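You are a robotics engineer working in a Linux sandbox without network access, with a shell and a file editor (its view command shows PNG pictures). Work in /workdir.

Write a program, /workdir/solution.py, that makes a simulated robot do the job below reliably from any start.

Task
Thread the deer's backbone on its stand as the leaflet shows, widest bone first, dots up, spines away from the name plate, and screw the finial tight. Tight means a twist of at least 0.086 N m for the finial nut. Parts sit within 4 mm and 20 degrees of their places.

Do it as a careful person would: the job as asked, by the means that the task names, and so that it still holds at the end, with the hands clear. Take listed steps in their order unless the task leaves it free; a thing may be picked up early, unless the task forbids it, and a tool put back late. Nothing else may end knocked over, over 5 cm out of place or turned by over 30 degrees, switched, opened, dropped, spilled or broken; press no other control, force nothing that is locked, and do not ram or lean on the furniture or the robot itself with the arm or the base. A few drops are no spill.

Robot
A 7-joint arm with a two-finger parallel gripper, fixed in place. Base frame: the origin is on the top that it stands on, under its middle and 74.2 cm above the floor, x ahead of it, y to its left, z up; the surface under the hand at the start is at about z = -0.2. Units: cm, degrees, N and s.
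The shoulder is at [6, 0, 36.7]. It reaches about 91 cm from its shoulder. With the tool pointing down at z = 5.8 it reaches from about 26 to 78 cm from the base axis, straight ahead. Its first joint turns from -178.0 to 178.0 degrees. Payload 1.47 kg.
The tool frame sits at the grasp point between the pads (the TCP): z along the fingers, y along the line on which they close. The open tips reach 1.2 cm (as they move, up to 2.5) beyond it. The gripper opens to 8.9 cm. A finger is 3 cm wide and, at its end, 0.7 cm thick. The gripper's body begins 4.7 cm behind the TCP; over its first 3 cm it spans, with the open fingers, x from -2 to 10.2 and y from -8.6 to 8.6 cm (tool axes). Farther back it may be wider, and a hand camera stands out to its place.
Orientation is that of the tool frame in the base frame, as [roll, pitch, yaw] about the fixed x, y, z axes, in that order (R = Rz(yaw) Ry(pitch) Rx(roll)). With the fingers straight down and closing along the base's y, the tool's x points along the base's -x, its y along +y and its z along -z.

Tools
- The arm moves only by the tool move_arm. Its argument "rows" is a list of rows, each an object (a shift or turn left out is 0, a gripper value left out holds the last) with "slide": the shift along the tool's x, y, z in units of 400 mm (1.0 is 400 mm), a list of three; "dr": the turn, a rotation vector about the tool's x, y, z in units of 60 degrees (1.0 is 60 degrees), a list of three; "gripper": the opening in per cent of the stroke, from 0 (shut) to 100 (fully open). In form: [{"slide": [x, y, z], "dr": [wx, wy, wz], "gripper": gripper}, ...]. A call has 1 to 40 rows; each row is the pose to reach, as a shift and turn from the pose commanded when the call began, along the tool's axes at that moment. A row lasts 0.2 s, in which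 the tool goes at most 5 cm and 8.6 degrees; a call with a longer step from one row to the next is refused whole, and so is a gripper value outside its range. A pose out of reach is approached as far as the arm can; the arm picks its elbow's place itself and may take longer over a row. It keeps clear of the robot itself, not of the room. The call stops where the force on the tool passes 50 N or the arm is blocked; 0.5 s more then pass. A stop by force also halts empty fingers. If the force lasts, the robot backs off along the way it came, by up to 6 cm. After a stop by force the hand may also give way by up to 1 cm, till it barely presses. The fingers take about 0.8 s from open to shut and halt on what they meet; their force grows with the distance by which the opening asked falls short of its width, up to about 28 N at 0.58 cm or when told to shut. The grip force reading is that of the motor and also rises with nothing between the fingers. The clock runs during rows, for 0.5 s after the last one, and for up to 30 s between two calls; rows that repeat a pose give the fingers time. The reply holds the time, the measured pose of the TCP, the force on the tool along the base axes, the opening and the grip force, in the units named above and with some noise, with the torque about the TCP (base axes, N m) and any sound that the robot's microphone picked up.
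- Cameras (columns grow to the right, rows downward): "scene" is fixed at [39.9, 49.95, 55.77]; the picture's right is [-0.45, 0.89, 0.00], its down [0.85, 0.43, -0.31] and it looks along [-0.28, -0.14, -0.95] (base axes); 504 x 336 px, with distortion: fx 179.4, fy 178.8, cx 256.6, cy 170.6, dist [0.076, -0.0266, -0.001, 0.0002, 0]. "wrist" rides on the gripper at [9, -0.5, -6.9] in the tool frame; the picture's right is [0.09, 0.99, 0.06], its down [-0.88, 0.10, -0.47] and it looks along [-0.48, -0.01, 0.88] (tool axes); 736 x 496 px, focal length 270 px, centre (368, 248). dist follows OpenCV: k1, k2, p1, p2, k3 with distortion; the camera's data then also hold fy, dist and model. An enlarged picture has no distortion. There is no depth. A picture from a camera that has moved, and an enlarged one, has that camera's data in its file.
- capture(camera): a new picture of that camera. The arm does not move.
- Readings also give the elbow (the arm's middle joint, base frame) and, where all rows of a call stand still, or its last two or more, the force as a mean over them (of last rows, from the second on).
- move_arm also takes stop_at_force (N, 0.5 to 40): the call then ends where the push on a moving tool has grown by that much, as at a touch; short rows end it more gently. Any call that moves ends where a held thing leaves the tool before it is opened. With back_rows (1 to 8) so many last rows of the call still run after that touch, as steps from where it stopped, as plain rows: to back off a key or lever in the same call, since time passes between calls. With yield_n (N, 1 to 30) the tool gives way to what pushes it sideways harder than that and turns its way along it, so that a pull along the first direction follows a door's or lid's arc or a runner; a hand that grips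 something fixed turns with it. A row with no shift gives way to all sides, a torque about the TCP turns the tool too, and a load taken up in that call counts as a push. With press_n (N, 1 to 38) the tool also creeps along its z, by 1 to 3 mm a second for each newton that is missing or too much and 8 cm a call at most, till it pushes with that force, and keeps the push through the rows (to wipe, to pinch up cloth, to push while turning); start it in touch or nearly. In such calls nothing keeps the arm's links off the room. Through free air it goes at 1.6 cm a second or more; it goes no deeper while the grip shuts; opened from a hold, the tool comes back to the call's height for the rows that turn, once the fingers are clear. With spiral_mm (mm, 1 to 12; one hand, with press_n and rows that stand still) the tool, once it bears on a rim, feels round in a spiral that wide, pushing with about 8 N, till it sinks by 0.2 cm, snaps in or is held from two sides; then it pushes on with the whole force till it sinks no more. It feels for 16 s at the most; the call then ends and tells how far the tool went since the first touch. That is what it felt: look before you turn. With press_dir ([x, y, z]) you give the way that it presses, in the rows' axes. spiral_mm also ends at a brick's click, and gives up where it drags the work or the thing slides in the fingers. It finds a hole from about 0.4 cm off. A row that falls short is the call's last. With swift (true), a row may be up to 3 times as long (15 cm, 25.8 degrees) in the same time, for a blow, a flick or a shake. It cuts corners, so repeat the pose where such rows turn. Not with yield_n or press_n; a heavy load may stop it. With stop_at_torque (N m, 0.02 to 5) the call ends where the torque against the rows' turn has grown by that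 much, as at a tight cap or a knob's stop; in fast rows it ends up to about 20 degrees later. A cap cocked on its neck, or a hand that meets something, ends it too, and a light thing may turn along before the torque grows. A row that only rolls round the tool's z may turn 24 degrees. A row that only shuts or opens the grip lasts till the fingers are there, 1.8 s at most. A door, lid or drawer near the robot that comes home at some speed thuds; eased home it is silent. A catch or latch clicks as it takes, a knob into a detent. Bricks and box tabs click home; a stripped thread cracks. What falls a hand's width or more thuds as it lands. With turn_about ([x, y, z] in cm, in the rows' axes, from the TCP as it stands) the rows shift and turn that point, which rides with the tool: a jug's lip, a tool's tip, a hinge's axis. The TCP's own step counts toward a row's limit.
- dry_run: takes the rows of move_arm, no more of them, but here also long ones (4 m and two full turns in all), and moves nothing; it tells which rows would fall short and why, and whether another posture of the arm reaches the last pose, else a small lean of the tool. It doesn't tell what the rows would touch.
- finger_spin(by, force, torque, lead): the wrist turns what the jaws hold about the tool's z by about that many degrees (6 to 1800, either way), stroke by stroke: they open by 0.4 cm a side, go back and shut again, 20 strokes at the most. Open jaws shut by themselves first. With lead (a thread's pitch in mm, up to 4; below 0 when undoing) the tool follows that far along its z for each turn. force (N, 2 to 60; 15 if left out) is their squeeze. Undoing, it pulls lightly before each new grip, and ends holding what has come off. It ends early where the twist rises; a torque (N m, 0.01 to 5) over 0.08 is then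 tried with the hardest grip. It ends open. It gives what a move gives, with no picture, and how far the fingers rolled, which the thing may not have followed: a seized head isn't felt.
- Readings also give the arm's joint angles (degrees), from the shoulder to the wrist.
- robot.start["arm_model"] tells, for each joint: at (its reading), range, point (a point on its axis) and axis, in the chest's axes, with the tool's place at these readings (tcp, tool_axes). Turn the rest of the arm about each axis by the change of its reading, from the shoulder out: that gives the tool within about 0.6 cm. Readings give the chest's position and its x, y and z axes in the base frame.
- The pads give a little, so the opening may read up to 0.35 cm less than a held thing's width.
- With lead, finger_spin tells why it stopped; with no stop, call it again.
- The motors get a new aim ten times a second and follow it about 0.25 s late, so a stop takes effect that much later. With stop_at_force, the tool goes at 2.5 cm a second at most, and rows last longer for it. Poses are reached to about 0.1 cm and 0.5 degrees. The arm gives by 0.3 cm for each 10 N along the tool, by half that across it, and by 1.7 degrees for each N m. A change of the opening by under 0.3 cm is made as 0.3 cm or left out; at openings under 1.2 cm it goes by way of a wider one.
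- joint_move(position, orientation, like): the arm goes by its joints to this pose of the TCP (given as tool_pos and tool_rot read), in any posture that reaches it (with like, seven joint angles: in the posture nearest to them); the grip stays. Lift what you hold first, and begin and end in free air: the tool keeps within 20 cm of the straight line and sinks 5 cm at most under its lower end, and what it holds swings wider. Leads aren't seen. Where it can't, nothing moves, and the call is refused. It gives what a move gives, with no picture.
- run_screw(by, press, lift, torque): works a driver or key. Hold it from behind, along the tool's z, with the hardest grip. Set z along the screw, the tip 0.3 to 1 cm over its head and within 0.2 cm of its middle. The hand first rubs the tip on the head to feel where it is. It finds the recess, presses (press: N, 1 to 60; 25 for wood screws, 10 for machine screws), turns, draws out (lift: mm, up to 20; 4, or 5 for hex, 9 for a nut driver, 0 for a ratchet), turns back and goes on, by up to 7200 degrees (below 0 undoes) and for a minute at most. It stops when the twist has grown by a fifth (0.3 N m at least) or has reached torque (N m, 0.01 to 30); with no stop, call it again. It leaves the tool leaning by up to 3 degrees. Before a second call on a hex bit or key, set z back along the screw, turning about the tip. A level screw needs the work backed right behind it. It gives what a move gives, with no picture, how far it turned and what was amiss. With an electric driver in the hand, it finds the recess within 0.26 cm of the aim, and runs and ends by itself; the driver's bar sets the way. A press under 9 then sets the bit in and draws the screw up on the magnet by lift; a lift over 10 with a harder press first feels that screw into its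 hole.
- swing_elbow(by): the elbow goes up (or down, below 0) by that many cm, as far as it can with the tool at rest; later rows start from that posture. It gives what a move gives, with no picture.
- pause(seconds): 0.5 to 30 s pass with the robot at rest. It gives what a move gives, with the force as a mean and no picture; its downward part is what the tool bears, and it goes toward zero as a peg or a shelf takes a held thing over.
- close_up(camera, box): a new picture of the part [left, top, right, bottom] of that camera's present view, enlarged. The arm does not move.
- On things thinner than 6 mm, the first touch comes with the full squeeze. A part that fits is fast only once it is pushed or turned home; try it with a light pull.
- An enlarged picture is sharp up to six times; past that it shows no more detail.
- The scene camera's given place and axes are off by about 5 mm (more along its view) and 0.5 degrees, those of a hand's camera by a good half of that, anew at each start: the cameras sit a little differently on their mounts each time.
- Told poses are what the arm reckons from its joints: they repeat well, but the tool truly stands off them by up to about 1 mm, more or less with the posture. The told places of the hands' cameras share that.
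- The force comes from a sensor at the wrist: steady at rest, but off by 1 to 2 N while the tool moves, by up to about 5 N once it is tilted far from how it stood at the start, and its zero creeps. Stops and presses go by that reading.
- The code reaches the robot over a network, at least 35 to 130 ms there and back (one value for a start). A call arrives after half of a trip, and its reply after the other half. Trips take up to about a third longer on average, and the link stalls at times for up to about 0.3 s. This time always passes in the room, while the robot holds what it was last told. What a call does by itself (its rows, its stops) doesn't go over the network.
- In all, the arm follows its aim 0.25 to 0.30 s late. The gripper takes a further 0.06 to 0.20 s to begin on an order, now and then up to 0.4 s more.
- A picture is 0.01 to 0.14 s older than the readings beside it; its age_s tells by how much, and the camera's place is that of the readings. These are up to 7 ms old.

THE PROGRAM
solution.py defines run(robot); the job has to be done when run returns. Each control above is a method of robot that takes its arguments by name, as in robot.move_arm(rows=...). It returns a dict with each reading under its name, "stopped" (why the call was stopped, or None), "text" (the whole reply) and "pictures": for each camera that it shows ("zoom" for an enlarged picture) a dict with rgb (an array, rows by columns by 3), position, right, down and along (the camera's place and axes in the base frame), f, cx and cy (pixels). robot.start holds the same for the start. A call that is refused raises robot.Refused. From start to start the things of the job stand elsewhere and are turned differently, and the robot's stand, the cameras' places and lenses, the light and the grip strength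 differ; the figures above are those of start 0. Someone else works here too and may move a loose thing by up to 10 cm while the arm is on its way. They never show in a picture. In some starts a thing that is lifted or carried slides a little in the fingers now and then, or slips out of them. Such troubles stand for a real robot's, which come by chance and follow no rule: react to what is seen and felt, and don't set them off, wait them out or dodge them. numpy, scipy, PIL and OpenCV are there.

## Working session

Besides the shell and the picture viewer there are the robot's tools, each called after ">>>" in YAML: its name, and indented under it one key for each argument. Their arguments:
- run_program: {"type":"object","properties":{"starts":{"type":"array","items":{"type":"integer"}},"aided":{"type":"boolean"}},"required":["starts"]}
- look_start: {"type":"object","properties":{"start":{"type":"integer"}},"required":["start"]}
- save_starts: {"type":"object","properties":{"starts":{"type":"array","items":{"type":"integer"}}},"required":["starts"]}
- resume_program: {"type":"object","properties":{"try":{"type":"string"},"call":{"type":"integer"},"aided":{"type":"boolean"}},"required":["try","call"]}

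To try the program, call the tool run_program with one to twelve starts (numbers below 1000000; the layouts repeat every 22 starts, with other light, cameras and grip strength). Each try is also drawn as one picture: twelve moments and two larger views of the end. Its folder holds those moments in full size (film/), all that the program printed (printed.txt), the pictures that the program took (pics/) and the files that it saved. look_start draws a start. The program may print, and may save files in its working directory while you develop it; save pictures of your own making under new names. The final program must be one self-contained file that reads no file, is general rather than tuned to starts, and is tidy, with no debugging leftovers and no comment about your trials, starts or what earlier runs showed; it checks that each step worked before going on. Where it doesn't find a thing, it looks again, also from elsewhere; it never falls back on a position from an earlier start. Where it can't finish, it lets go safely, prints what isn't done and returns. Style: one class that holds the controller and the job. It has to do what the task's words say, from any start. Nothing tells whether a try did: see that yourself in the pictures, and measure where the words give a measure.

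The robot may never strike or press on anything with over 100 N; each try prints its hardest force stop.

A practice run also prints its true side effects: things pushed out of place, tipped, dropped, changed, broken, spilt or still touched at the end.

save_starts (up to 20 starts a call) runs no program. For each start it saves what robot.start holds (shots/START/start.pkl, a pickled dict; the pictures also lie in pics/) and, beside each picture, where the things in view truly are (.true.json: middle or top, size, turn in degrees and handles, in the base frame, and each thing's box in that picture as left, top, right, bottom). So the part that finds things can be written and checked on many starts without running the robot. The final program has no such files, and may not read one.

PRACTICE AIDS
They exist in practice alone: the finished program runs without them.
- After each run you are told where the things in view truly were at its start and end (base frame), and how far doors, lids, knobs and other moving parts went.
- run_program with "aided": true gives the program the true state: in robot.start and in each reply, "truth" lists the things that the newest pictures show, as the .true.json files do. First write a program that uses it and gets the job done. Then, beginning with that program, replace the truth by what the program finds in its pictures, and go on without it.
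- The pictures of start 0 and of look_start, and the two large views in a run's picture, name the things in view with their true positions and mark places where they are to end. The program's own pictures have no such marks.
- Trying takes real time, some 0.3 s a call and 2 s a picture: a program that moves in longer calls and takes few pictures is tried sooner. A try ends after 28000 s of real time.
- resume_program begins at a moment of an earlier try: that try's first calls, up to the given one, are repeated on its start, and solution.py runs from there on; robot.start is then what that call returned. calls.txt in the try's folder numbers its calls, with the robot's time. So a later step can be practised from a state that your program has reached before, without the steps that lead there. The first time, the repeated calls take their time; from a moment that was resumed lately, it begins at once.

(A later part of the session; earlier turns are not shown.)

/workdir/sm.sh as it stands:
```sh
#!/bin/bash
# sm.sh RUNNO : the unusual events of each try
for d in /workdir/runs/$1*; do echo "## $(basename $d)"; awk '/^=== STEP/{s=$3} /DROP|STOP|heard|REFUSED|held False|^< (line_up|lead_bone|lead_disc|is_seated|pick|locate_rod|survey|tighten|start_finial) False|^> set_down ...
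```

```bash
cd /workdir && wc core.py && ./sm.sh 036 | head -80
```

```text
 1496  9500 80282 core.py
## 036_start132
: > survey [34.64 35.99]
2: < pick False
2: > survey [41.94 51.21]
4:  REFUSED joint_move it found no way there; nothing moved
4: > set_down 0
6: > set_down 0
8: > set_down 0
10: > set_down 0
10:  #349 t493.2 move_arm 22 {'stop_at_force': 3} [13.4, 51.81, 2.96] F [-0.6, -0.1, 1.1] Tz -0.03 w 5.52 28.0 STOP stopped in row 22: force
13:  #461 t640.7 move_arm 27 {'stop_at_force': 3} [35.12, 35.77, 19.64] F [-1.9, -0.9, -0.1] Tz -0.02 w 2.4 28.2 STOP stopped in row 17: force
13:  #468 t817.7 finger_spin {'by': 720, 'force': 15, 'lead': 0.7, 'torque': 0.15} [34.98, 35.74, 19.44] F [-0.3, -0.1, 0.3] Tz -0.03 w 3.52 0.1 STOP the twist at the wrist rose to the torque asked for , 
## 036_start133
: > survey [ 45.24 -12.91]
6: > set_down 0
6:  #192 t234.4 joint_move [27.36, 25.38, 18.23] F [-1.3, -0.4, -1.3] Tz -0.03 w 0.0 17.3 q [ 47 -11 3 156 1 34 20] STOP the held thing left the tool
6: > survey [27.31 25.27]
8: > set_down 0
8:  #278 t355.7 move_arm 21 {'stop_at_force': 3} [39.14, -35.82, 2.2] F [0.2, -0.1, 0.3] Tz 0.02 w 0.39 20.8 STOP stopped in row 21: force
10: > set_down 0
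13: > set_down 0
13:  #477 t627.3 move_arm 26 {'stop_at_force': 3} [45.44, -12.91, 18.7] F [-0.6, -1.3, 0.0] Tz -0.01 w 2.37 23.3 STOP stopped in row 19: force
13:  #484 t787.8 finger_spin {'by': 720, 'force': 15, 'lead': 0.7, 'torque': 0.15} [45.39, -13.01, 18.56] F [0.4, -0.5, -0.2] Tz 0.0 w 3.51 0.1 STOP the twist at the wrist rose to the torque asked for , '
## 036_start134
: > survey [ 51.27 -25.11]
      2 6: < pick False
6: > survey [83.16 -3.17]
10: > set_down 0
12:  REFUSED joint_move it found no way there; nothing moved
13:  #453 t586.2 move_arm 27 {'stop_at_force': 3} [51.16, -24.45, 19.97] F [0.2, -0.3, 0.0] Tz -0.01 w 2.44 21.8 STOP stopped in row 19: force
13:  #460 t754.8 finger_spin {'by': 720, 'force': 15, 'lead': 0.7, 'torque': 0.15} [51.13, -24.38, 19.73] F [0.0, 0.0, 0.2] Tz 0.0 w 3.67 0.0 STOP the twist at the wrist rose to the torque asked for , 'fi
## 036_start135
: > survey [ 44.44 -19.49]
: < survey False
## 036_start136
: > survey [47.76 -4.86]
10: > set_down 0
12: > set_down 0
12:  #390 t512.6 move_arm 22 {'stop_at_force': 3} [14.64, 35.5, 2.59] F [-0.5, -0.3, 0.5] Tz 0.01 w 0.4 25.8 STOP stopped in row 22: force
13:  #442 t582.7 move_arm 27 {'stop_at_force': 3} [47.83, -4.45, 19.61] F [-0.5, 0.1, 0.2] Tz 0.02 w 2.39 28.0 STOP stopped in row 17: force
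13:  #449 t787.0 finger_spin {'by': 720, 'force': 15, 'lead': 0.7, 'torque': 0.15} [47.74, -4.47, 19.26] F [-0.1, 0.1, -0.1] Tz 0.02 w 3.53 0.0 STOP the twist at the wrist rose to the torque asked for , '
## 036_start137
: > survey [45.56 27.84]
6:  #192 t221.6 move_arm 5 [41.9, -10.3, 4.22] F [-0.2, -0.1, -0.4] Tz 0.0 w 0.0 19.8 STOP stopped in row 1: the held thing left the tool
6: < pick False
      2 8: < pick False
8: > survey [37.43 17.88]
10: > set_down 0
13: > set_down 0
13:  #475 t605.4 move_arm 27 {'stop_at_force': 3} [46.17, 0.24, 19.0] F [-0.7, -0.4, -0.2] Tz 0.0 w 2.35 28.0 STOP stopped in row 20: force
13:  #482 t807.0 finger_spin {'by': 720, 'force': 15, 'lead': 0.7, 'torque': 0.15} [46.12, 0.15, 18.62] F [0.7, -0.6, 0.2] Tz 0.0 w 3.48 0.1 STOP the twist at the wrist rose to the torque asked for , 'fin
## 036_start138
: > survey [45.56 8.06]
4: > set_down 0
6:  #215 t262.2 move_arm 5 [30.13, 61.6, 7.45] F [-0.4, -0.4, 0.5] Tz 0.0 w 0.0 20.5 STOP stopped in row 4: the held thing left the tool
6: < pick False
8: > set_down 0
13: > set_down 0
13:  #471 t631.9 move_arm 25 {'stop_at_force': 3} [28.93, 44.65, 18.63] F [-0.7, 0.2, 0.2] Tz 0.02 w 2.24 27.8 STOP stopped in row 19: force
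13:  #476 t778.9 finger_spin {'by': 720, 'force': 15, 'lead': 0.7, 'torque': 0.15} [28.84, 44.64, 18.66] F [-0.9, 0.1, 0.8] Tz 0.01 w 3.27 0.1 STOP the twist at the wrist rose to the torque asked for , 'f
## 036_start139
: > survey [34.2 -3.61]
6:  #201 t233.8 move_arm 3 [36.39, 0.36, 22.88] F [-0.2, 0.1, -0.1] Tz 0.0 w 0.0 20.6 STOP stopped in row 3: the held thing left the tool
6: held False ([4.185, -0.014, 3.914], 'axis', array([ 2.78, -0.14]))
6: < line_up False
6: < is_seated False
6: > shake_down bone2 [34.11 -3.37 6.9 ] yaw -31.6 tilt 0.0 [36.36 0.38 18.88] yaw -121.4 tilt 177.2
6: < is_seated False
6: > survey [32.82 5.09]
6: > set_down 0
10:  #383 t478.0 joint_move [23.72, 27.64, 14.68] F [-0.8, 0.2, -0.4] Tz -0.01 w 0.0 22.3 q [ 56 -5 1 158 0 27 -81] STOP the held thing left the tool
10: < line_up False
10: held False ([4.37, 0.019, 2.826], 'axis', array([ 0.1, -0. ]))
10: > set_down 0
10: > survey [23.64 27.65]
13:  #506 t637.4 move_arm 26 {'stop_at_force': 3} [34.16, -3.33, 18.5] F [0.0, 0.0, -0.4] Tz -0.01 w 2.32 28.2 STOP stopped in row 21: force
13:  #511 t781.0 finger_spin {'by': 720, 'force': 15, 'lead': 0.7, 'torque': 0.15} [34.12, -3.37, 18.31] F [-0.9, 0.5, -0.1] Tz -0.01 w 3.52 0.1 STOP the twist at the wrist rose to the torque asked for , 
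## 036_start140
: > survey [48.92 -6.97]
13:  #434 t543.2 move_arm 27 {'stop_at_force': 3} [49.27, -6.86, 18.89] F [1.4, -1.0, -1.7] Tz 0.0 w 2.32 28.4 STOP stopped in row 19: force
```

```bash
cd /workdir && diff keep/core_v9.py core.py; cat mc.py; cat build.sh
```

```text
797,798c797,798
<         """How far these places lie inside the edge of the mat, as far as it has been seen."""
<         edges = ConvexHull(GROUND[self.mat]).equations
---
>         """How far these places lie inside the known part of the table, from the robot's foot to all mat that has been seen."""
>         edges = ConvexHull(np.vstack([GROUND[self.mat], circle((0, 0, 0), 13, 12)[:, :2]])).equations
844c844,845
<             for index in np.flatnonzero(self.inset([post[0] for post in posts]) > 14):
---
>             insets = self.inset([post[0] for post in posts])
>             for index in sorted(np.flatnonzero(insets > 0), key=lambda index: -min(14, insets[index])):
1095c1096,1098
<         if part.roll == 90:
---
>         if part.roll != 90:
>             return self.grips_on(part, LEANS)[0 if part.roll else 1:]
>         if part.kind == "bone":
1097c1100,1102
<         return self.grips_on(part, LEANS)[0 if part.roll else 1:]
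---
>         below = inv(self.resting(part, 90)) @ frame((0, -self.scale, 0))
>         return [Record(**{**vars(grip), "place": below @ frame(turn=(0, 0, yaw)) @ grip.place, "cost": grip.cost + yaw % 90 / 15})
>                 for grip in self.grips_on(part, LEANS) for yaw in range(0, 360, 45)]
from offline import *
import sys,time,os
from scipy.spatial import cKDTree
rng=np.random.default_rng(1)
mode=sys.argv[1]; N=int(sys.argv[2])
def free(j,p):
    s=apply(p.pose,solid_of(p.kind,p.rank)[::3]*j.scale)
    if box_distance(apply(inv(j.stand.pose),s)/j.scale,(-6.5,-5,-9),(6.5,5,9)).min()<.3: return False
    if j.leaflet is not None and box_distance(apply(inv(j.leaflet),s),(-22,-.5,-9),(22,21,29)).min()<.3: return False
    if box_distance(apply(inv(frame((*j.board['centre'][:2],0),(0,0,j.board['yaw']))),s),(-12.5,-2.5,-9),(12.5,2.5,9)).min()<.3: return False
    t=cKDTree(s[:,:2])
    return all(q is p or q.kind=='disc' or apart(p.pose,q.pose)>12 or t.query(apply(q.pose,solid_of(q.kind,q.rank)[::3]*j.scale)[:,:2])[0].min()>.3 for q in j.loose)
direct=bad=tot=0; T=0
for k in range(22):
    j=world(k)
    if not hasattr(j,'board'): continue
    allp=list(j.loose); out=[]
    for _ in range(N):
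        r=rng.integers(6); p=[q for q in allp if (q.kind,q.rank)==('bone',r)]
        if not p: continue
        p=Record(**p[0].__dict__); j.stand.load=2.4*r
        if len(sys.argv)>3: p.kind=sys.argv[3]; p.rank=0; p.on_peg=False
        j.loose=[q for q in allp if q.kind!='bone' or q.rank>r]+[p]; home=p.pose
        for _ in range(50):
            if mode=='move': p.pose=frame((*toward(rng.uniform(0,360))*rng.uniform(4,10),0))@home@frame(turn=(0,0,rng.uniform(-20,20)))
            else: p.pose=frame((*(j.stand.pose[:2,3]+toward(rng.uniform(0,360))*rng.uniform(6,16)),j.table),(0,0,rng.uniform(0,360)))
            if free(j,p): break
        else: continue
        p.roll=int(os.environ.get('ROLL',0)); p.pose=p.pose@j.resting(p,p.roll)
        t=time.time(); w=j.ways_to(p,j.next_grips(p)); direct+=bool(w); w=w or j.ways_to(p,j.shifting_grips(p)); tot+=1; T=max(T,time.time()-t)
        if not w:
            bad+=1; l=apply(inv(j.stand.pose),p.pose[:3,3])[:2]; d=hasattr(j,'drags') and len(j.drags(p))
            out.append(f"r{r}@{p.pose[0,3]:.0f},{p.pose[1,3]:.0f}"+(f" st{l[0]:.0f},{l[1]:.0f}" if norm(l)<17 else f" R{norm(p.pose[:2,3]-SHOULDER):.0f}")+(' D' if d else ''))
    if out and os.environ.get('V'): print(k,' | '.join(out))
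print(bad,tot,'direct',direct,'max time %.1f'%T)
#!/bin/bash
# build.sh [run step]
cd /workdir; cat core.py dev.py > solution.py
[ -n "$1" ] && echo "RESUME=('$1',$2)" >> solution.py && grep "=== STEP $2 " runs/$1/trace.txt
python3 -c "import solution"
python /workdir/lint.py
```

```bash
cd /workdir && sed -n 1,520p core.py
```

```text
"""Threads the deer's backbone on its stand and screws the finial tight.

Units are cm, degrees and N. A pose is a 4 x 4 matrix. A part's frame has its origin in the middle
of its underside and z along its hole. A bone's y points along its spine, the stand's y away from
its name plate. The shapes below are nominal: the kit's scale is measured at each start.

An outline has a row for each point on an edge: position, tangent, and 1 if the picture is known to
be brighter on the tangent's left, -1 if darker, else 0.
"""
from contextlib import suppress
from functools import lru_cache
from itertools import islice, product
from types import SimpleNamespace as Record

import cv2
import numpy as np
from numpy.linalg import inv, norm
from scipy.optimize import least_squares
from scipy.spatial import ConvexHull
from scipy.spatial.transform import Rotation

BONES = 6
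HEIGHT = {"bone": 1.9, "disc": 0.5, "nut": 2.2, "stand": 2.0}
RADIUS = {"bone": 5.6, "disc": 1.5, "nut": 1.25, "stand": 8.2}
FALLEN = {"bone": [[(-25, 2), (25, 2)], [(80, 1.75), (100, 1.75)]],
          "disc": [[(20, 1.3)], [(40, 1.5)], [(60, 1.7)]],
          "nut": [[(180, 1.1), (153, 1.1), (125, 1.2)], [(90, 1.2)], [(35, 1.3)]]}
PEG_SEAT = 1.7
FELT_PINCH, FELT_STEP = 0.924, 0.07
COLLAR_TOP, ROD_SHOULDER, THREAD_START, ROD_TIP = 3.0, 16.7, 17.3, 18.0
THREAD_LEAD_MM = 0.7
TWIST_NM = 0.15

STROKE = 8.88
FINGER_TIP = 2.5
FINGER_HALF_WIDTH = 1.5
SHOULDER = np.array([6.0, 0.0])
PEDESTAL = (-14, -13.2, 6.5), (13.2, 21.6, 10)
LEANS = (0, 10, 18, 26, 34, 42, 52)
ROD_VIEWS = (4.5, 5), (-4.5, 5), (-5.5, 6.5), (5.5, 6.5)

LEAST_MATCH = 0.35
CELL = 0.25
GROUND = np.stack(np.meshgrid(np.arange(-30, 110, CELL), np.arange(-95, 95, CELL)), axis=-1)
X, Y, Z, ROLL, PITCH, YAW = range(6)


# ---------------------------------------------------------------- geometry

def frame(at=(0, 0, 0), turn=(0, 0, 0)):
    """The pose with this origin and rotation vector."""
    pose = np.eye(4)
    pose[:3, :3] = cv2.Rodrigues(np.radians(np.asarray(turn, float)))[0]
    pose[:3, 3] = at
    return pose


def hand_frame(at, heading, lean=0):
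    """Fingers down and camera side toward the heading; a lean swings the fingers that way."""
    return frame(at, (0, 0, heading)) @ frame(turn=(0, -lean, 0)) @ frame(turn=(180, 0, 0))


def corner_frame(at, heading, lean, behind):
    """The hand frame that has the fingers' lowest corners so far behind this point."""
    corner = np.subtract(at, (*behind * toward(heading), 0))
    return hand_frame(corner, heading, lean) @ frame((FINGER_HALF_WIDTH, 0, -FINGER_TIP))


def finger_span(lean, rise):
    """From where to where a leaning finger reaches ahead of its lowest corner, so far above that."""
    cos, sin = toward(lean + 1e-6)
    return -rise * sin / cos, np.minimum(rise * cos / sin, (2 * FINGER_HALF_WIDTH - rise * sin) / cos)


def raised(pose, by):
    return frame((0, 0, by)) @ pose


def apply(pose, points):
    return np.asarray(points) @ pose[:3, :3].T + pose[:3, 3]


def turn_of(pose):
    return Rotation.from_matrix(pose[:3, :3]).as_rotvec(degrees=True)


def heading_of(vector):
    return np.degrees(np.arctan2(vector[1], vector[0]))


def toward(heading):
    return np.array([np.cos(np.radians(heading)), np.sin(np.radians(heading))])


def tilt_of(pose):
    return np.degrees(np.arccos(np.clip(pose[2, 2], -1, 1)))


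def apart(a, b):
    """The level distance between two poses."""
    return norm(a[:2, 3] - b[:2, 3])


def box_distance(points, low, high):
    beyond = np.maximum(np.subtract(low, points), np.subtract(points, high))
    return norm(np.maximum(beyond, 0), axis=-1) + np.minimum(beyond.max(axis=-1), 0)


def hidden_by_box(eye, points, low, high, margin):
    rays = points - eye + 1e-9
    a, b = (np.minimum(low, high) - margin - eye) / rays, (np.maximum(low, high) + margin - eye) / rays
    enter, leave = np.minimum(a, b).max(axis=1), np.maximum(a, b).min(axis=1)
    return (enter < leave) & (enter < 1) & (leave > 0)


def pillar_distance(points, at, radius, top):
    beyond = np.c_[norm(points[:, :2] - at, axis=1) - radius, points[:, 2] - top]
    return norm(np.maximum(beyond, 0), axis=1) + np.minimum(beyond.max(axis=1), 0)


# ---------------------------------------------------------------- shapes of the kit

def circle(centre, radius, count, sign=0):
    angle = (np.arange(count) + 0.5) * 2 * np.pi / count
    cos, sin, zero = np.cos(angle), np.sin(angle), np.zeros(count)
    return np.c_[centre + radius * np.c_[cos, sin, zero], -sin, cos, zero, zero + sign]


def path(corners, spacing, sign=0):
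    corners = np.asarray(corners, float)
    legs = np.diff(corners, axis=0)
    ends = np.r_[0, np.cumsum(norm(legs, axis=1))]
    along = np.arange(spacing / 2, ends[-1], spacing)
    leg = np.searchsorted(ends, along) - 1
    tangent = legs[leg] / norm(legs[leg], axis=1)[:, None]
    return np.c_[corners[leg] + tangent * (along - ends[leg])[:, None], tangent, 0 * along + sign]


def rectangle(x, y, z):
    return np.array([(x, -y, z), (x, y, z), (-x, y, z), (-x, -y, z), (x, -y, z)])


def lathe(profile, at=(0, 0), count=48):
    """Points on a turned shape with these (radius, height) steps."""
    return np.vstack([circle((*at, z), radius, count)[:, :3] for radius, z in profile])


def silhouette(points, eye, spacing, sign=0):
    """The outline of a convex shape as seen from the eye."""
    rays = points - eye
    along = rays.mean(axis=0) / norm(rays.mean(axis=0))
    right = np.cross(along, np.eye(3)[np.argmin(abs(along))])
    flat = np.c_[rays @ right, rays @ np.cross(right, along)] / (rays @ along)[:, None]
    hull = cv2.convexHull(np.float32(1000 * flat), returnPoints=False).ravel()
    return path(points[np.r_[hull, hull[0]]], spacing, sign)


def facing(rim, eye):
    """The part of a rim round the z axis that is turned to the eye."""
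    return rim[rim[:, :2] @ eye[:2] > (rim[:, :2] ** 2).sum(axis=1)]


def sees_underside(eye):
    return bool(eye[2] < -0.3 * norm(eye))


def wing(rank, side, z):
    widest = np.array([(1.62, -.57), (3.32, -.9), (5.31, -1.77), (5.53, -1.1), (3.9, .18), (1.57, .74)])
    narrowest = np.array([(1.63, -.6), (2.15, -1.05), (2.86, -1.6), (3.06, -1.05), (2.5, -.1), (1.58, .62)])
    corners = widest + (narrowest - widest) * rank / (BONES - 1)
    return np.c_[corners * (side, 1), np.full(len(corners), z)][::side]


def spine_end(rank):
    return 4.63 - 0.14 * rank


def spine(rank, z):
    return [(0.2, 2.8, z), (0.2, spine_end(rank), z), (-0.2, spine_end(rank), z), (-0.2, 2.8, z)]


BONE_FLIP = frame((0, 0, 1.9), (0, 180, 0))
BONE_DOTS = np.vstack([circle((side * 2.26, -0.1, 1.267), 0.48, 14) for side in (1, -1)])
BONE_FACE = np.vstack([circle((0, 0, 1.9), 1.654, 48, 1), path(rectangle(0.394, 0.247, 1.817), 0.13, -1),
                       *(circle((side * 1.061, 2.215, 1.642), 0.37, 10, 1) for side in (1, -1))])
BOARD_SIDES = np.vstack([path([(-6, side, 0.75 - PEG_SEAT), (6, side, 0.75 - PEG_SEAT)], 0.2) for side in (2.5, -2.5)])
DISC_SOLID = lathe([(1.5, 0), (1.5, 0.25), (1.5, 0.5)])
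NUT_SOLID = lathe([(0.8, 0), (1.225, 0.32), (1.225, 0.65), (1.225, 1.0), (1.245, 1.33), (0.88, 1.85), (0.36, 2.12), (0.01, 2.19)])
NUT_UNDERSIDE = np.vstack([circle((0, 0, 0), 0.22, 30, 1), circle((0, 0, 0), 0.8, 16)])
BASE_SOLID = np.vstack([lathe([(0.25, 0.2), (0.25, 1.75), (0.18, 1.93), (0.01, 2.0)], corner[:2], 12)
                        for corner in rectangle(6.25, 4.75, 0)[:4]])
ROD_SOLID = np.vstack([rectangle(0.345, 0.195, z)[:4] for z in (COLLAR_TOP, ROD_SHOULDER)])
STUD_SOLID = lathe([(0.2, ROD_SHOULDER), (0.2, ROD_TIP - 0.17), (0.1, ROD_TIP)])


@lru_cache(None)
def bone_limbs(rank):
    return np.vstack([path(corners, 0.3, 1) for corners in (wing(rank, 1, 1.1), wing(rank, -1, 1.1), spine(rank, 1.45))])


@lru_cache(None)
def solid_of(kind, rank):
    """Points on a part's surface."""
    if kind != "bone":
        return DISC_SOLID if kind == "disc" else NUT_SOLID
    levels = np.linspace(0.3, 1.6, 7)
    body = lathe([(1.65, 0), (1.65, 0.15), (1.65, 0.3), (1.4, 0.95), (1.65, 1.6), (1.65, 1.75), (1.65, 1.9)])
    posts = [lathe([(0.37, z) for z in levels], (side * 1.06, 2.2), 12) for side in (1, -1)]
    edges = [spine(rank, z) for z in levels] + [wing(rank, side, z) for side in (1, -1) for z in (0.75, 1, 1.2)]
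    edges += [[(1.2, 1.2, z), (1.2, 2.3, z), (0, 2.95, z), (-1.2, 2.3, z), (-1.2, 1.2, z)] for z in (0.75, 1.2)]
    return np.vstack([body, *posts, *(path(corners, 0.15)[:, :3] for corners in edges)])


def outline_of(part, eye, sharp):
    """A thing's edges as seen from the eye; with sharp, those alone that serve for exact measuring."""
    if part.kind == "bone":
        edges = np.vstack([BONE_FACE] + [BONE_DOTS] * int(eye[2] > 0) + [bone_limbs(part.rank)] * (not sharp))
        side = frame() if eye[2] > 0 else BONE_FLIP
        return np.c_[apply(side, edges[:, :3]), edges[:, 3:6] @ side[:3, :3].T, edges[:, 6]]
    if part.kind == "disc":
        return np.vstack([silhouette(DISC_SOLID, eye, 0.2), facing(circle((0, 0, 0.5), 1.5, 48), eye),
                          circle((0, 0, 0.5), 0.48, 16)])
    if part.kind == "board":
        return BOARD_SIDES
    if part.kind == "nut":
        rim = circle((0, 0, 1.33), 1.245, 64) if eye[2] > 0 else circle((0, 0, 0.32), 1.225, 64)
        return np.vstack([silhouette(NUT_SOLID, eye, 0.12), facing(rim, eye)] + [NUT_UNDERSIDE] * sees_underside(eye))
    if part.kind == "stand":
        base = silhouette(BASE_SOLID, eye, 0.4)
        return base if part.load else np.vstack([base, circle((0, 0, 2.73), 1.98, 40, 1)])
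    stud, rod = silhouette(STUD_SOLID, eye, 0.06), silhouette(ROD_SOLID, eye, 0.12)
    bare = max(COLLAR_TOP + part.load + 0.1, ROD_SHOULDER - 2.5)
    return np.vstack([stud[stud[:, 2] > ROD_SHOULDER + 0.05], rod[rod[:, 2] > bare], circle((0, 0, ROD_TIP), 0.1, 8)])


# ---------------------------------------------------------------- picture helpers

def sample(image, pixels):
    pixels = np.float32(pixels)
    return cv2.remap(image, pixels[..., 0], pixels[..., 1], cv2.INTER_LINEAR, borderMode=cv2.BORDER_REPLICATE)


def edge_maps(image, bins):
    """For each direction, how clearly the picture gets darker that way; then the same for any change."""
    logs = np.log(cv2.GaussianBlur(image, (0, 0), 0.7) + 12)
    across, down = (cv2.Sobel(logs, cv2.CV_32F, *order) / 8 for order in ((1, 0), (0, 1)))
    total = np.sqrt((across ** 2 + down ** 2).sum(axis=2)) + 1e-6
    signed, unsigned = [], []
    for index in range(bins):
        cos, sin = np.float32(toward(index * 360 / bins))
        slope = cos * across + sin * down
        size = norm(slope, axis=2)
        unsigned.append(size / (size + 0.04) * (size / total) ** 6)
        signed.append(unsigned[-1] * (slope.sum(axis=2) < 0))
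    return np.array([(each + cv2.dilate(each, np.ones((3, 3)))) / 2 for each in signed + unsigned])


def ring_mean(mask, inner, outer):
    """For each ground cell, the mean of the mask between two distances from it."""
    steps = np.arange(-round(outer / CELL), round(outer / CELL) + 1) * CELL
    distance = np.hypot(*np.meshgrid(steps, steps))
    kernel = np.float32((distance >= inner) & (distance <= outer))
    return cv2.filter2D(np.float32(mask), -1, kernel / kernel.sum())


def peaks(score, least, spacing, most):
    """The ground places of the highest separate scores."""
    score, found = score.copy(), []
    while len(found) < most and score.max() > least:
        row, column = np.unravel_index(score.argmax(), score.shape)
        found.append(GROUND[row, column])
        cv2.circle(score, (int(column), int(row)), int(spacing / CELL), 0, -1)
    return found


class BackboneJob:
    """The arm's controller and the job. A step that cannot be done raises RuntimeError."""

    def __init__(self, robot):
        self.robot = robot
        start = robot.start
        self.read(start)
        self.aim = self.tool
        chest = frame(start["chest position"])
        chest[:3, :3] = np.transpose(start["chest axes"])
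        model = start["arm_model"]
        tool = frame(model["tcp"])
        tool[:3, :3] = np.transpose(model["tool_axes"])
        self.arm = Record(angles=np.array(model["at"]), limits=np.array(model["range"]), tool=chest @ tool,
                          points=apply(chest, model["point"]), axes=np.array(model["axis"]) @ chest[:3, :3].T)
        self.told_mount = inv(self.tool) @ self.camera_pose(robot.capture(camera="wrist")["pictures"]["wrist"])
        self.mount = self.told_mount
        self.table = -0.5
        self.scale = 1.0
        self.calibrated = False
        self.mat = np.zeros(GROUND.shape[:2], bool)
        self.bare = np.zeros(GROUND.shape[:2], bool)
        self.paper = np.zeros(GROUND.shape[:2], bool)
        self.walls = np.zeros((0, 3))
        self.bumped = False
        self.leaflet = None
        self.stand = None
        self.stand_heights = []
        self.wanted = [each for rank in range(BONES) for each in (("disc", 0), ("bone", rank))][1:] + [("nut", 0)]
        self.loose = []
        self.dismissed = []
        self.unexplained = []
        self.pegs = []
        self.held = None

    # ------------------------------------------------------------ kinematics and room

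    def forward(self, angles):
        """The tool's pose, and a point on each joint's axis and its direction."""
        pose, points, axes = np.eye(4), [], []
        for point, axis, change in zip(self.arm.points, self.arm.axes, angles - self.arm.angles):
            points.append(apply(pose, point))
            axes.append(pose[:3, :3] @ axis)
            joint = frame(turn=axis * change)
            joint[:3, 3] = point - joint[:3, :3] @ point
            pose = pose @ joint
        return pose @ self.arm.tool, np.array(points), np.array(axes)

    def posture(self, goal):
        """Joint angles for a tool pose, with the elbow out to a side if the wrist would reach its limit, or None."""
        out = heading_of(apply(goal, (0, 0, -25))[:2] - SHOULDER)
        for swivel in (0, 60, -60):
            like = np.array([out + swivel, 20, -swivel, 110, 0, 50, 0])
            rest = inv(self.forward(like)[0]) @ goal
            like[6] = heading_of((rest[0, 0] + rest[1, 1], rest[1, 0] - rest[0, 1]))
            angles = self.posture_like(goal, like)
            if angles is not None or not swivel and abs(like[6]) < 150:
                break
        return angles

    def posture_like(self, goal, like):
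        """Joint angles for a tool pose that are near these, with the elbow up and away from the limits, or None."""
        low, high = (self.arm.limits + (5, -5)).T
        low[3], low[4], high[4] = 27, -90, 90
        angles = np.clip(like, low, high)
        ease = np.array([1, 1, 0.15, 1, 1, 1, 1])
        for _ in range(35):
            pose, points, axes = self.forward(angles)
            error = np.r_[(goal - pose)[:3, 3] / 30, np.radians(turn_of(goal @ inv(pose)))]
            if abs(error).max() < 5e-4:
                return angles if abs(axes[3, 2]) < 0.55 and abs(angles[0]) < 135 else None
            jacobian = np.vstack([np.cross(axes, pose[:3, 3] - points).T / 30, axes.T])
            weights = ease
            for _ in range(2):
                weighted = jacobian * weights
                step = weights * (weighted.T @ np.linalg.solve(weighted @ weighted.T + 1e-4 * np.eye(6), error))
                weights = ease * ~((angles <= low) & (step < 0) | (angles >= high) & (step > 0))
            angles = np.clip(angles + np.degrees(step) * 0.35 / max(0.35, abs(step).max()), low, high)
        return None

    def spheres(self, angles, opening):
        """Centres and radii of spheres round the forearm, the hand and what it holds."""
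        tool, joints, _ = self.forward(angles)
        hand = [(-3.8, 0, -9.8, 2.8), (5.5, 0, -10.5, 1), (0, 0, -16, 4.8), (0, 0, -21, 4.3), (0, 0, -26, 4.6),
                (*apply(self.mount, (0, 0, -1.2)), 2.2)]
        for side in (1, -1):
            pad = side * (opening / 2 + 0.35)
            hand += [(1.2, pad, 2.2, 0.35), (-1.2, pad, 2.2, 0.35), (0, pad + side * 0.2, 0, 1.6),
                     (0, side * (3.7 + 0.37 * opening), -4, 1.7), (0, side * 2.6, -7, 3.1), (0, side * 1.4, -11.5, 3.7)]
        hand = np.array(hand)
        if self.held:
            surface = solid_of(self.held.kind, self.held.rank)[::12] * self.scale
            hand = np.vstack([hand, np.c_[apply(self.held.in_hand, surface), np.full(len(surface), 0.3)]])
        forearm = joints[5] + np.outer((0, 0.25, 0.5, 1), joints[3] - joints[5])
        return np.vstack([apply(tool, hand[:, :3]), forearm]), np.r_[hand[:, 3], 6, 6, 6.5, 6.5]

    def clearance(self, angles, opening, target=None):
        """The gap between the arm and all that is known in the room; the fingers may touch a target and the table."""
        centres, radii = self.spheres(angles, opening)
        fingers = radii < 1.65
        gaps = [np.where(fingers & bool(target), np.inf, centres[:, 2] - self.table),
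                *(-centres[:, :2] @ wall[:2] - wall[2] for wall in self.walls),
                box_distance(centres, *PEDESTAL),
                pillar_distance(centres, SHOULDER, 5.5, 42), pillar_distance(centres, (-11, 17), 4, 200)]
        if self.leaflet is not None:
            local = apply(inv(self.leaflet), centres)
            gaps.append(np.maximum(box_distance(local, (-24, 0, -9), (24, 21, 29)), local @ (0, -0.91, 0.41)))
        if self.stand:
            local = apply(inv(self.stand.pose), centres) / self.scale
            top = COLLAR_TOP + self.stand.load
            stack = (5.5, -1.8, 0.8, min(top, 9.5)), (4, -1.8, 0.8, top), (1.7, -1.7, 2.7, top), (0.3, 0, 4.7, top)
            for x, front, back, z in stack * bool(self.stand.load):
                gaps.append(self.scale * box_distance(local, (-x, front, COLLAR_TOP), (x, back, z)))
            gaps += [self.scale * box_distance(local, (-6.5, -5, -9), (6.5, 5, HEIGHT["stand"])) + 0.8 * fingers,
                     self.scale * pillar_distance(local, (0, 0), 2, COLLAR_TOP) + 0.6 * fingers,
                     self.scale * pillar_distance(local, (0, 0), 0.8, ROD_TIP)]
        for peg in self.pegs:
            gaps.append(pillar_distance(centres, peg, 0.3, self.table + 1.5))
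        for part in self.loose:
            if part is not target and norm(centres - part.pose[:3, 3], axis=1).min() < 16:
                surface = apply(part.pose, solid_of(part.kind, part.rank)[::5] * self.scale)
                gaps.append(norm(centres[:, None] - surface, axis=2).min(axis=1) + 0.7)
        return (np.min(gaps, axis=0) - radii).min()

    # ------------------------------------------------------------ moving

    def read(self, reply):
        self.tool = frame(reply["tool_pos"])
        self.tool[:3, :3] = Rotation.from_euler("xyz", reply["tool_rot"], degrees=True).as_matrix()
        self.angles = np.array(reply["joint angles"])
        self.opening = reply["grip_width"]
        return reply

    def glide(self, goal, step=2.5, **stops):
        """Goes straight to the goal by so many cm a row; tells whether it got there."""
        change = inv(self.aim) @ goal
        shift, turn = change[:3, 3], turn_of(change)
        count = int(min(38, max(norm(shift) / step, norm(turn) / 8))) + 1
        return self.follow([self.aim @ frame(shift * share, turn * share) for share in np.arange(1, count + 1) / count], **stops)

    def follow(self, poses, **stops):
        changes = [inv(self.aim) @ pose for pose in poses + poses[-1:]]
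        rows = [{"slide": (change[:3, 3] / 40).tolist(), "dr": (turn_of(change) / 60).tolist()} for change in changes]
        return self.arrive(self.robot.move_arm(rows=rows, **stops), poses[-1])

    def arrive(self, reply, goal):
        """Keeps track of the commanded pose, round which the measured one scatters; tells whether the goal was reached."""
        stopped = self.read(reply)["stopped"]
        miss = inv(goal) @ self.tool
        share = 1 if stopped or norm(miss[:3, 3]) > 0.3 or norm(turn_of(miss)) > 1 else 0.2
        self.aim = goal @ frame(share * miss[:3, 3], share * turn_of(miss))
        return not stopped and norm(miss[:3, 3]) < 0.6 and norm(turn_of(miss)) < 3

    def grip(self, opening):
        row = {"gripper": float(np.clip(100 * opening / STROKE, 0, 100))}
        self.read(self.robot.move_arm(rows=[row, row]))

    def is_clear(self, route, margin):
        """Whether the arm keeps this margin along a route; near an end that is tighter, it has to gain room steadily."""
        ends = [(self.forward(end)[0], self.clearance(end, self.opening)) for end in (self.angles, route[-1])]
        for start, end in zip([self.angles] + route, route):
            count = 3 + int(max(abs(end - start)[:4].max() / 2, abs(end - start).max() / 8))
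            for angles in np.linspace(start, end, count)[1:]:
                tool = self.forward(angles)[0]
                needed = min(margin, *(gap - 0.5 + norm((tool - pose)[:3, 3]) / 5 for pose, gap in ends))
                if self.clearance(angles, self.opening) < needed:
                    return False
        return True

    def waypoint(self, pose, like, height):
        """A posture above the pose, at an easy distance from the shoulder."""
        out = pose[:2, 3] - SHOULDER
        above = pose.copy()
        above[:3, 3] = *(SHOULDER + out / norm(out) * np.clip(norm(out), 33, 62)), max(height, pose[2, 3])
        upright = hand_frame(above[:3, 3], heading_of(np.cross((0, 0, 1), pose[:3, 1])))
        found = self.posture_like(above, like)
        return self.posture_like(upright, like) if found is None else found

    def travel(self, goal, angles=None):
        """Goes to the goal by the joints, over whatever is in the way; tells whether it got there."""
        angles = self.posture(goal) if angles is None else angles
        if angles is None or self.clearance(angles, self.opening) < -0.5:
            return False
        routes = [[angles]]
        for height in (14, 26, 37):
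            leave, arrive = self.waypoint(self.tool, self.angles, height), self.waypoint(goal, angles, height)
            routes += [via + [angles] for via in ([leave], [arrive], [leave, arrive])
                       if all(each is not None for each in via)]
        for margin, route in product((3, 1.5, 0.7), routes):
            if self.is_clear(route, margin):
                return all(self.swing(each) for each in route)
        return False

    def swing(self, angles, splits=3):
        """Turns the joints evenly to these angles, in parts that keep the tool near a straight line.

        Where the joint move is refused, or after a bump, the tool feels its way along by rows."""
        pose, halfway = self.forward(angles)[0], (self.angles + angles) / 2
        middle = self.forward(halfway)[0][:3, 3]
        bow = norm(middle - (pose + self.tool)[:3, 3] / 2)
        if splits and (bow > 14 or middle[2] < min(pose[2, 3], self.tool[2, 3]) - 3):
            return self.swing(halfway, splits - 1) and self.swing(angles, splits - 1)
        orientation = Rotation.from_matrix(pose[:3, :3]).as_euler("xyz", degrees=True)
        if not self.bumped:
            with suppress(self.robot.Refused):
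                reply = self.robot.joint_move(position=pose[:3, 3].tolist(), orientation=orientation.tolist(), like=angles.tolist())
                self.bumped = any(word in str(reply["stopped"]) for word in ("force", "blocked"))
                return self.arrive(reply, pose)
        count = 2 + int(abs(angles - self.angles).sum() / 3)
        poses = [self.forward(each)[0] for each in np.linspace(self.angles, angles, count)[1:]]
        return all(self.follow(poses[index:index + 36], stop_at_force=10) for index in range(0, len(poses), 36))

    def visit(self, goal, gap=2.5):
        """Travels to a pose for looking, if it is within reach and well clear of everything."""
        angles = self.posture(goal)
        return angles is not None and self.clearance(angles, self.opening) > gap and self.travel(goal, angles)

    # ------------------------------------------------------------ pictures

    @staticmethod
    def camera_pose(picture):
        pose = frame(picture["position"])
        pose[:3, :3] = np.column_stack([picture["right"], picture["down"], picture["along"]])
        return pose

    def view_of(self, picture):
        return Record(image=np.float32(picture["rgb"]), tool=self.camera_pose(picture) @ inv(self.told_mount),
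                      f=picture["f"], centre=np.array([picture["cx"], picture["cy"]]) - 0.5, opening=self.opening)

    def wide_view(self):
        self.lens = self.view_of(self.robot.capture(camera="wrist")["pictures"]["wrist"])
        return self.lens

    def close_view(self, point, radius):
        """An enlarged picture of what lies within the radius of the point, or None if that is out of view."""
        local = apply(inv(self.tool @ self.mount), point)
        size = np.array(self.lens.image.shape[1::-1])
        middle = self.lens.centre + self.lens.f * local[:2] / local[2]
        if local[2] < 2 or (middle < 0).any() or (middle > size).any():
            return None
        half = size * np.clip(self.lens.f * radius * norm(local) / local[2] ** 2 / size[1], 1 / 12, 0.49)
        middle = np.clip(middle, half, size - half)
        reply = self.robot.close_up(camera="wrist", box=np.r_[middle - half, middle + half].tolist())
        return self.view_of(reply["pictures"]["zoom"])
```

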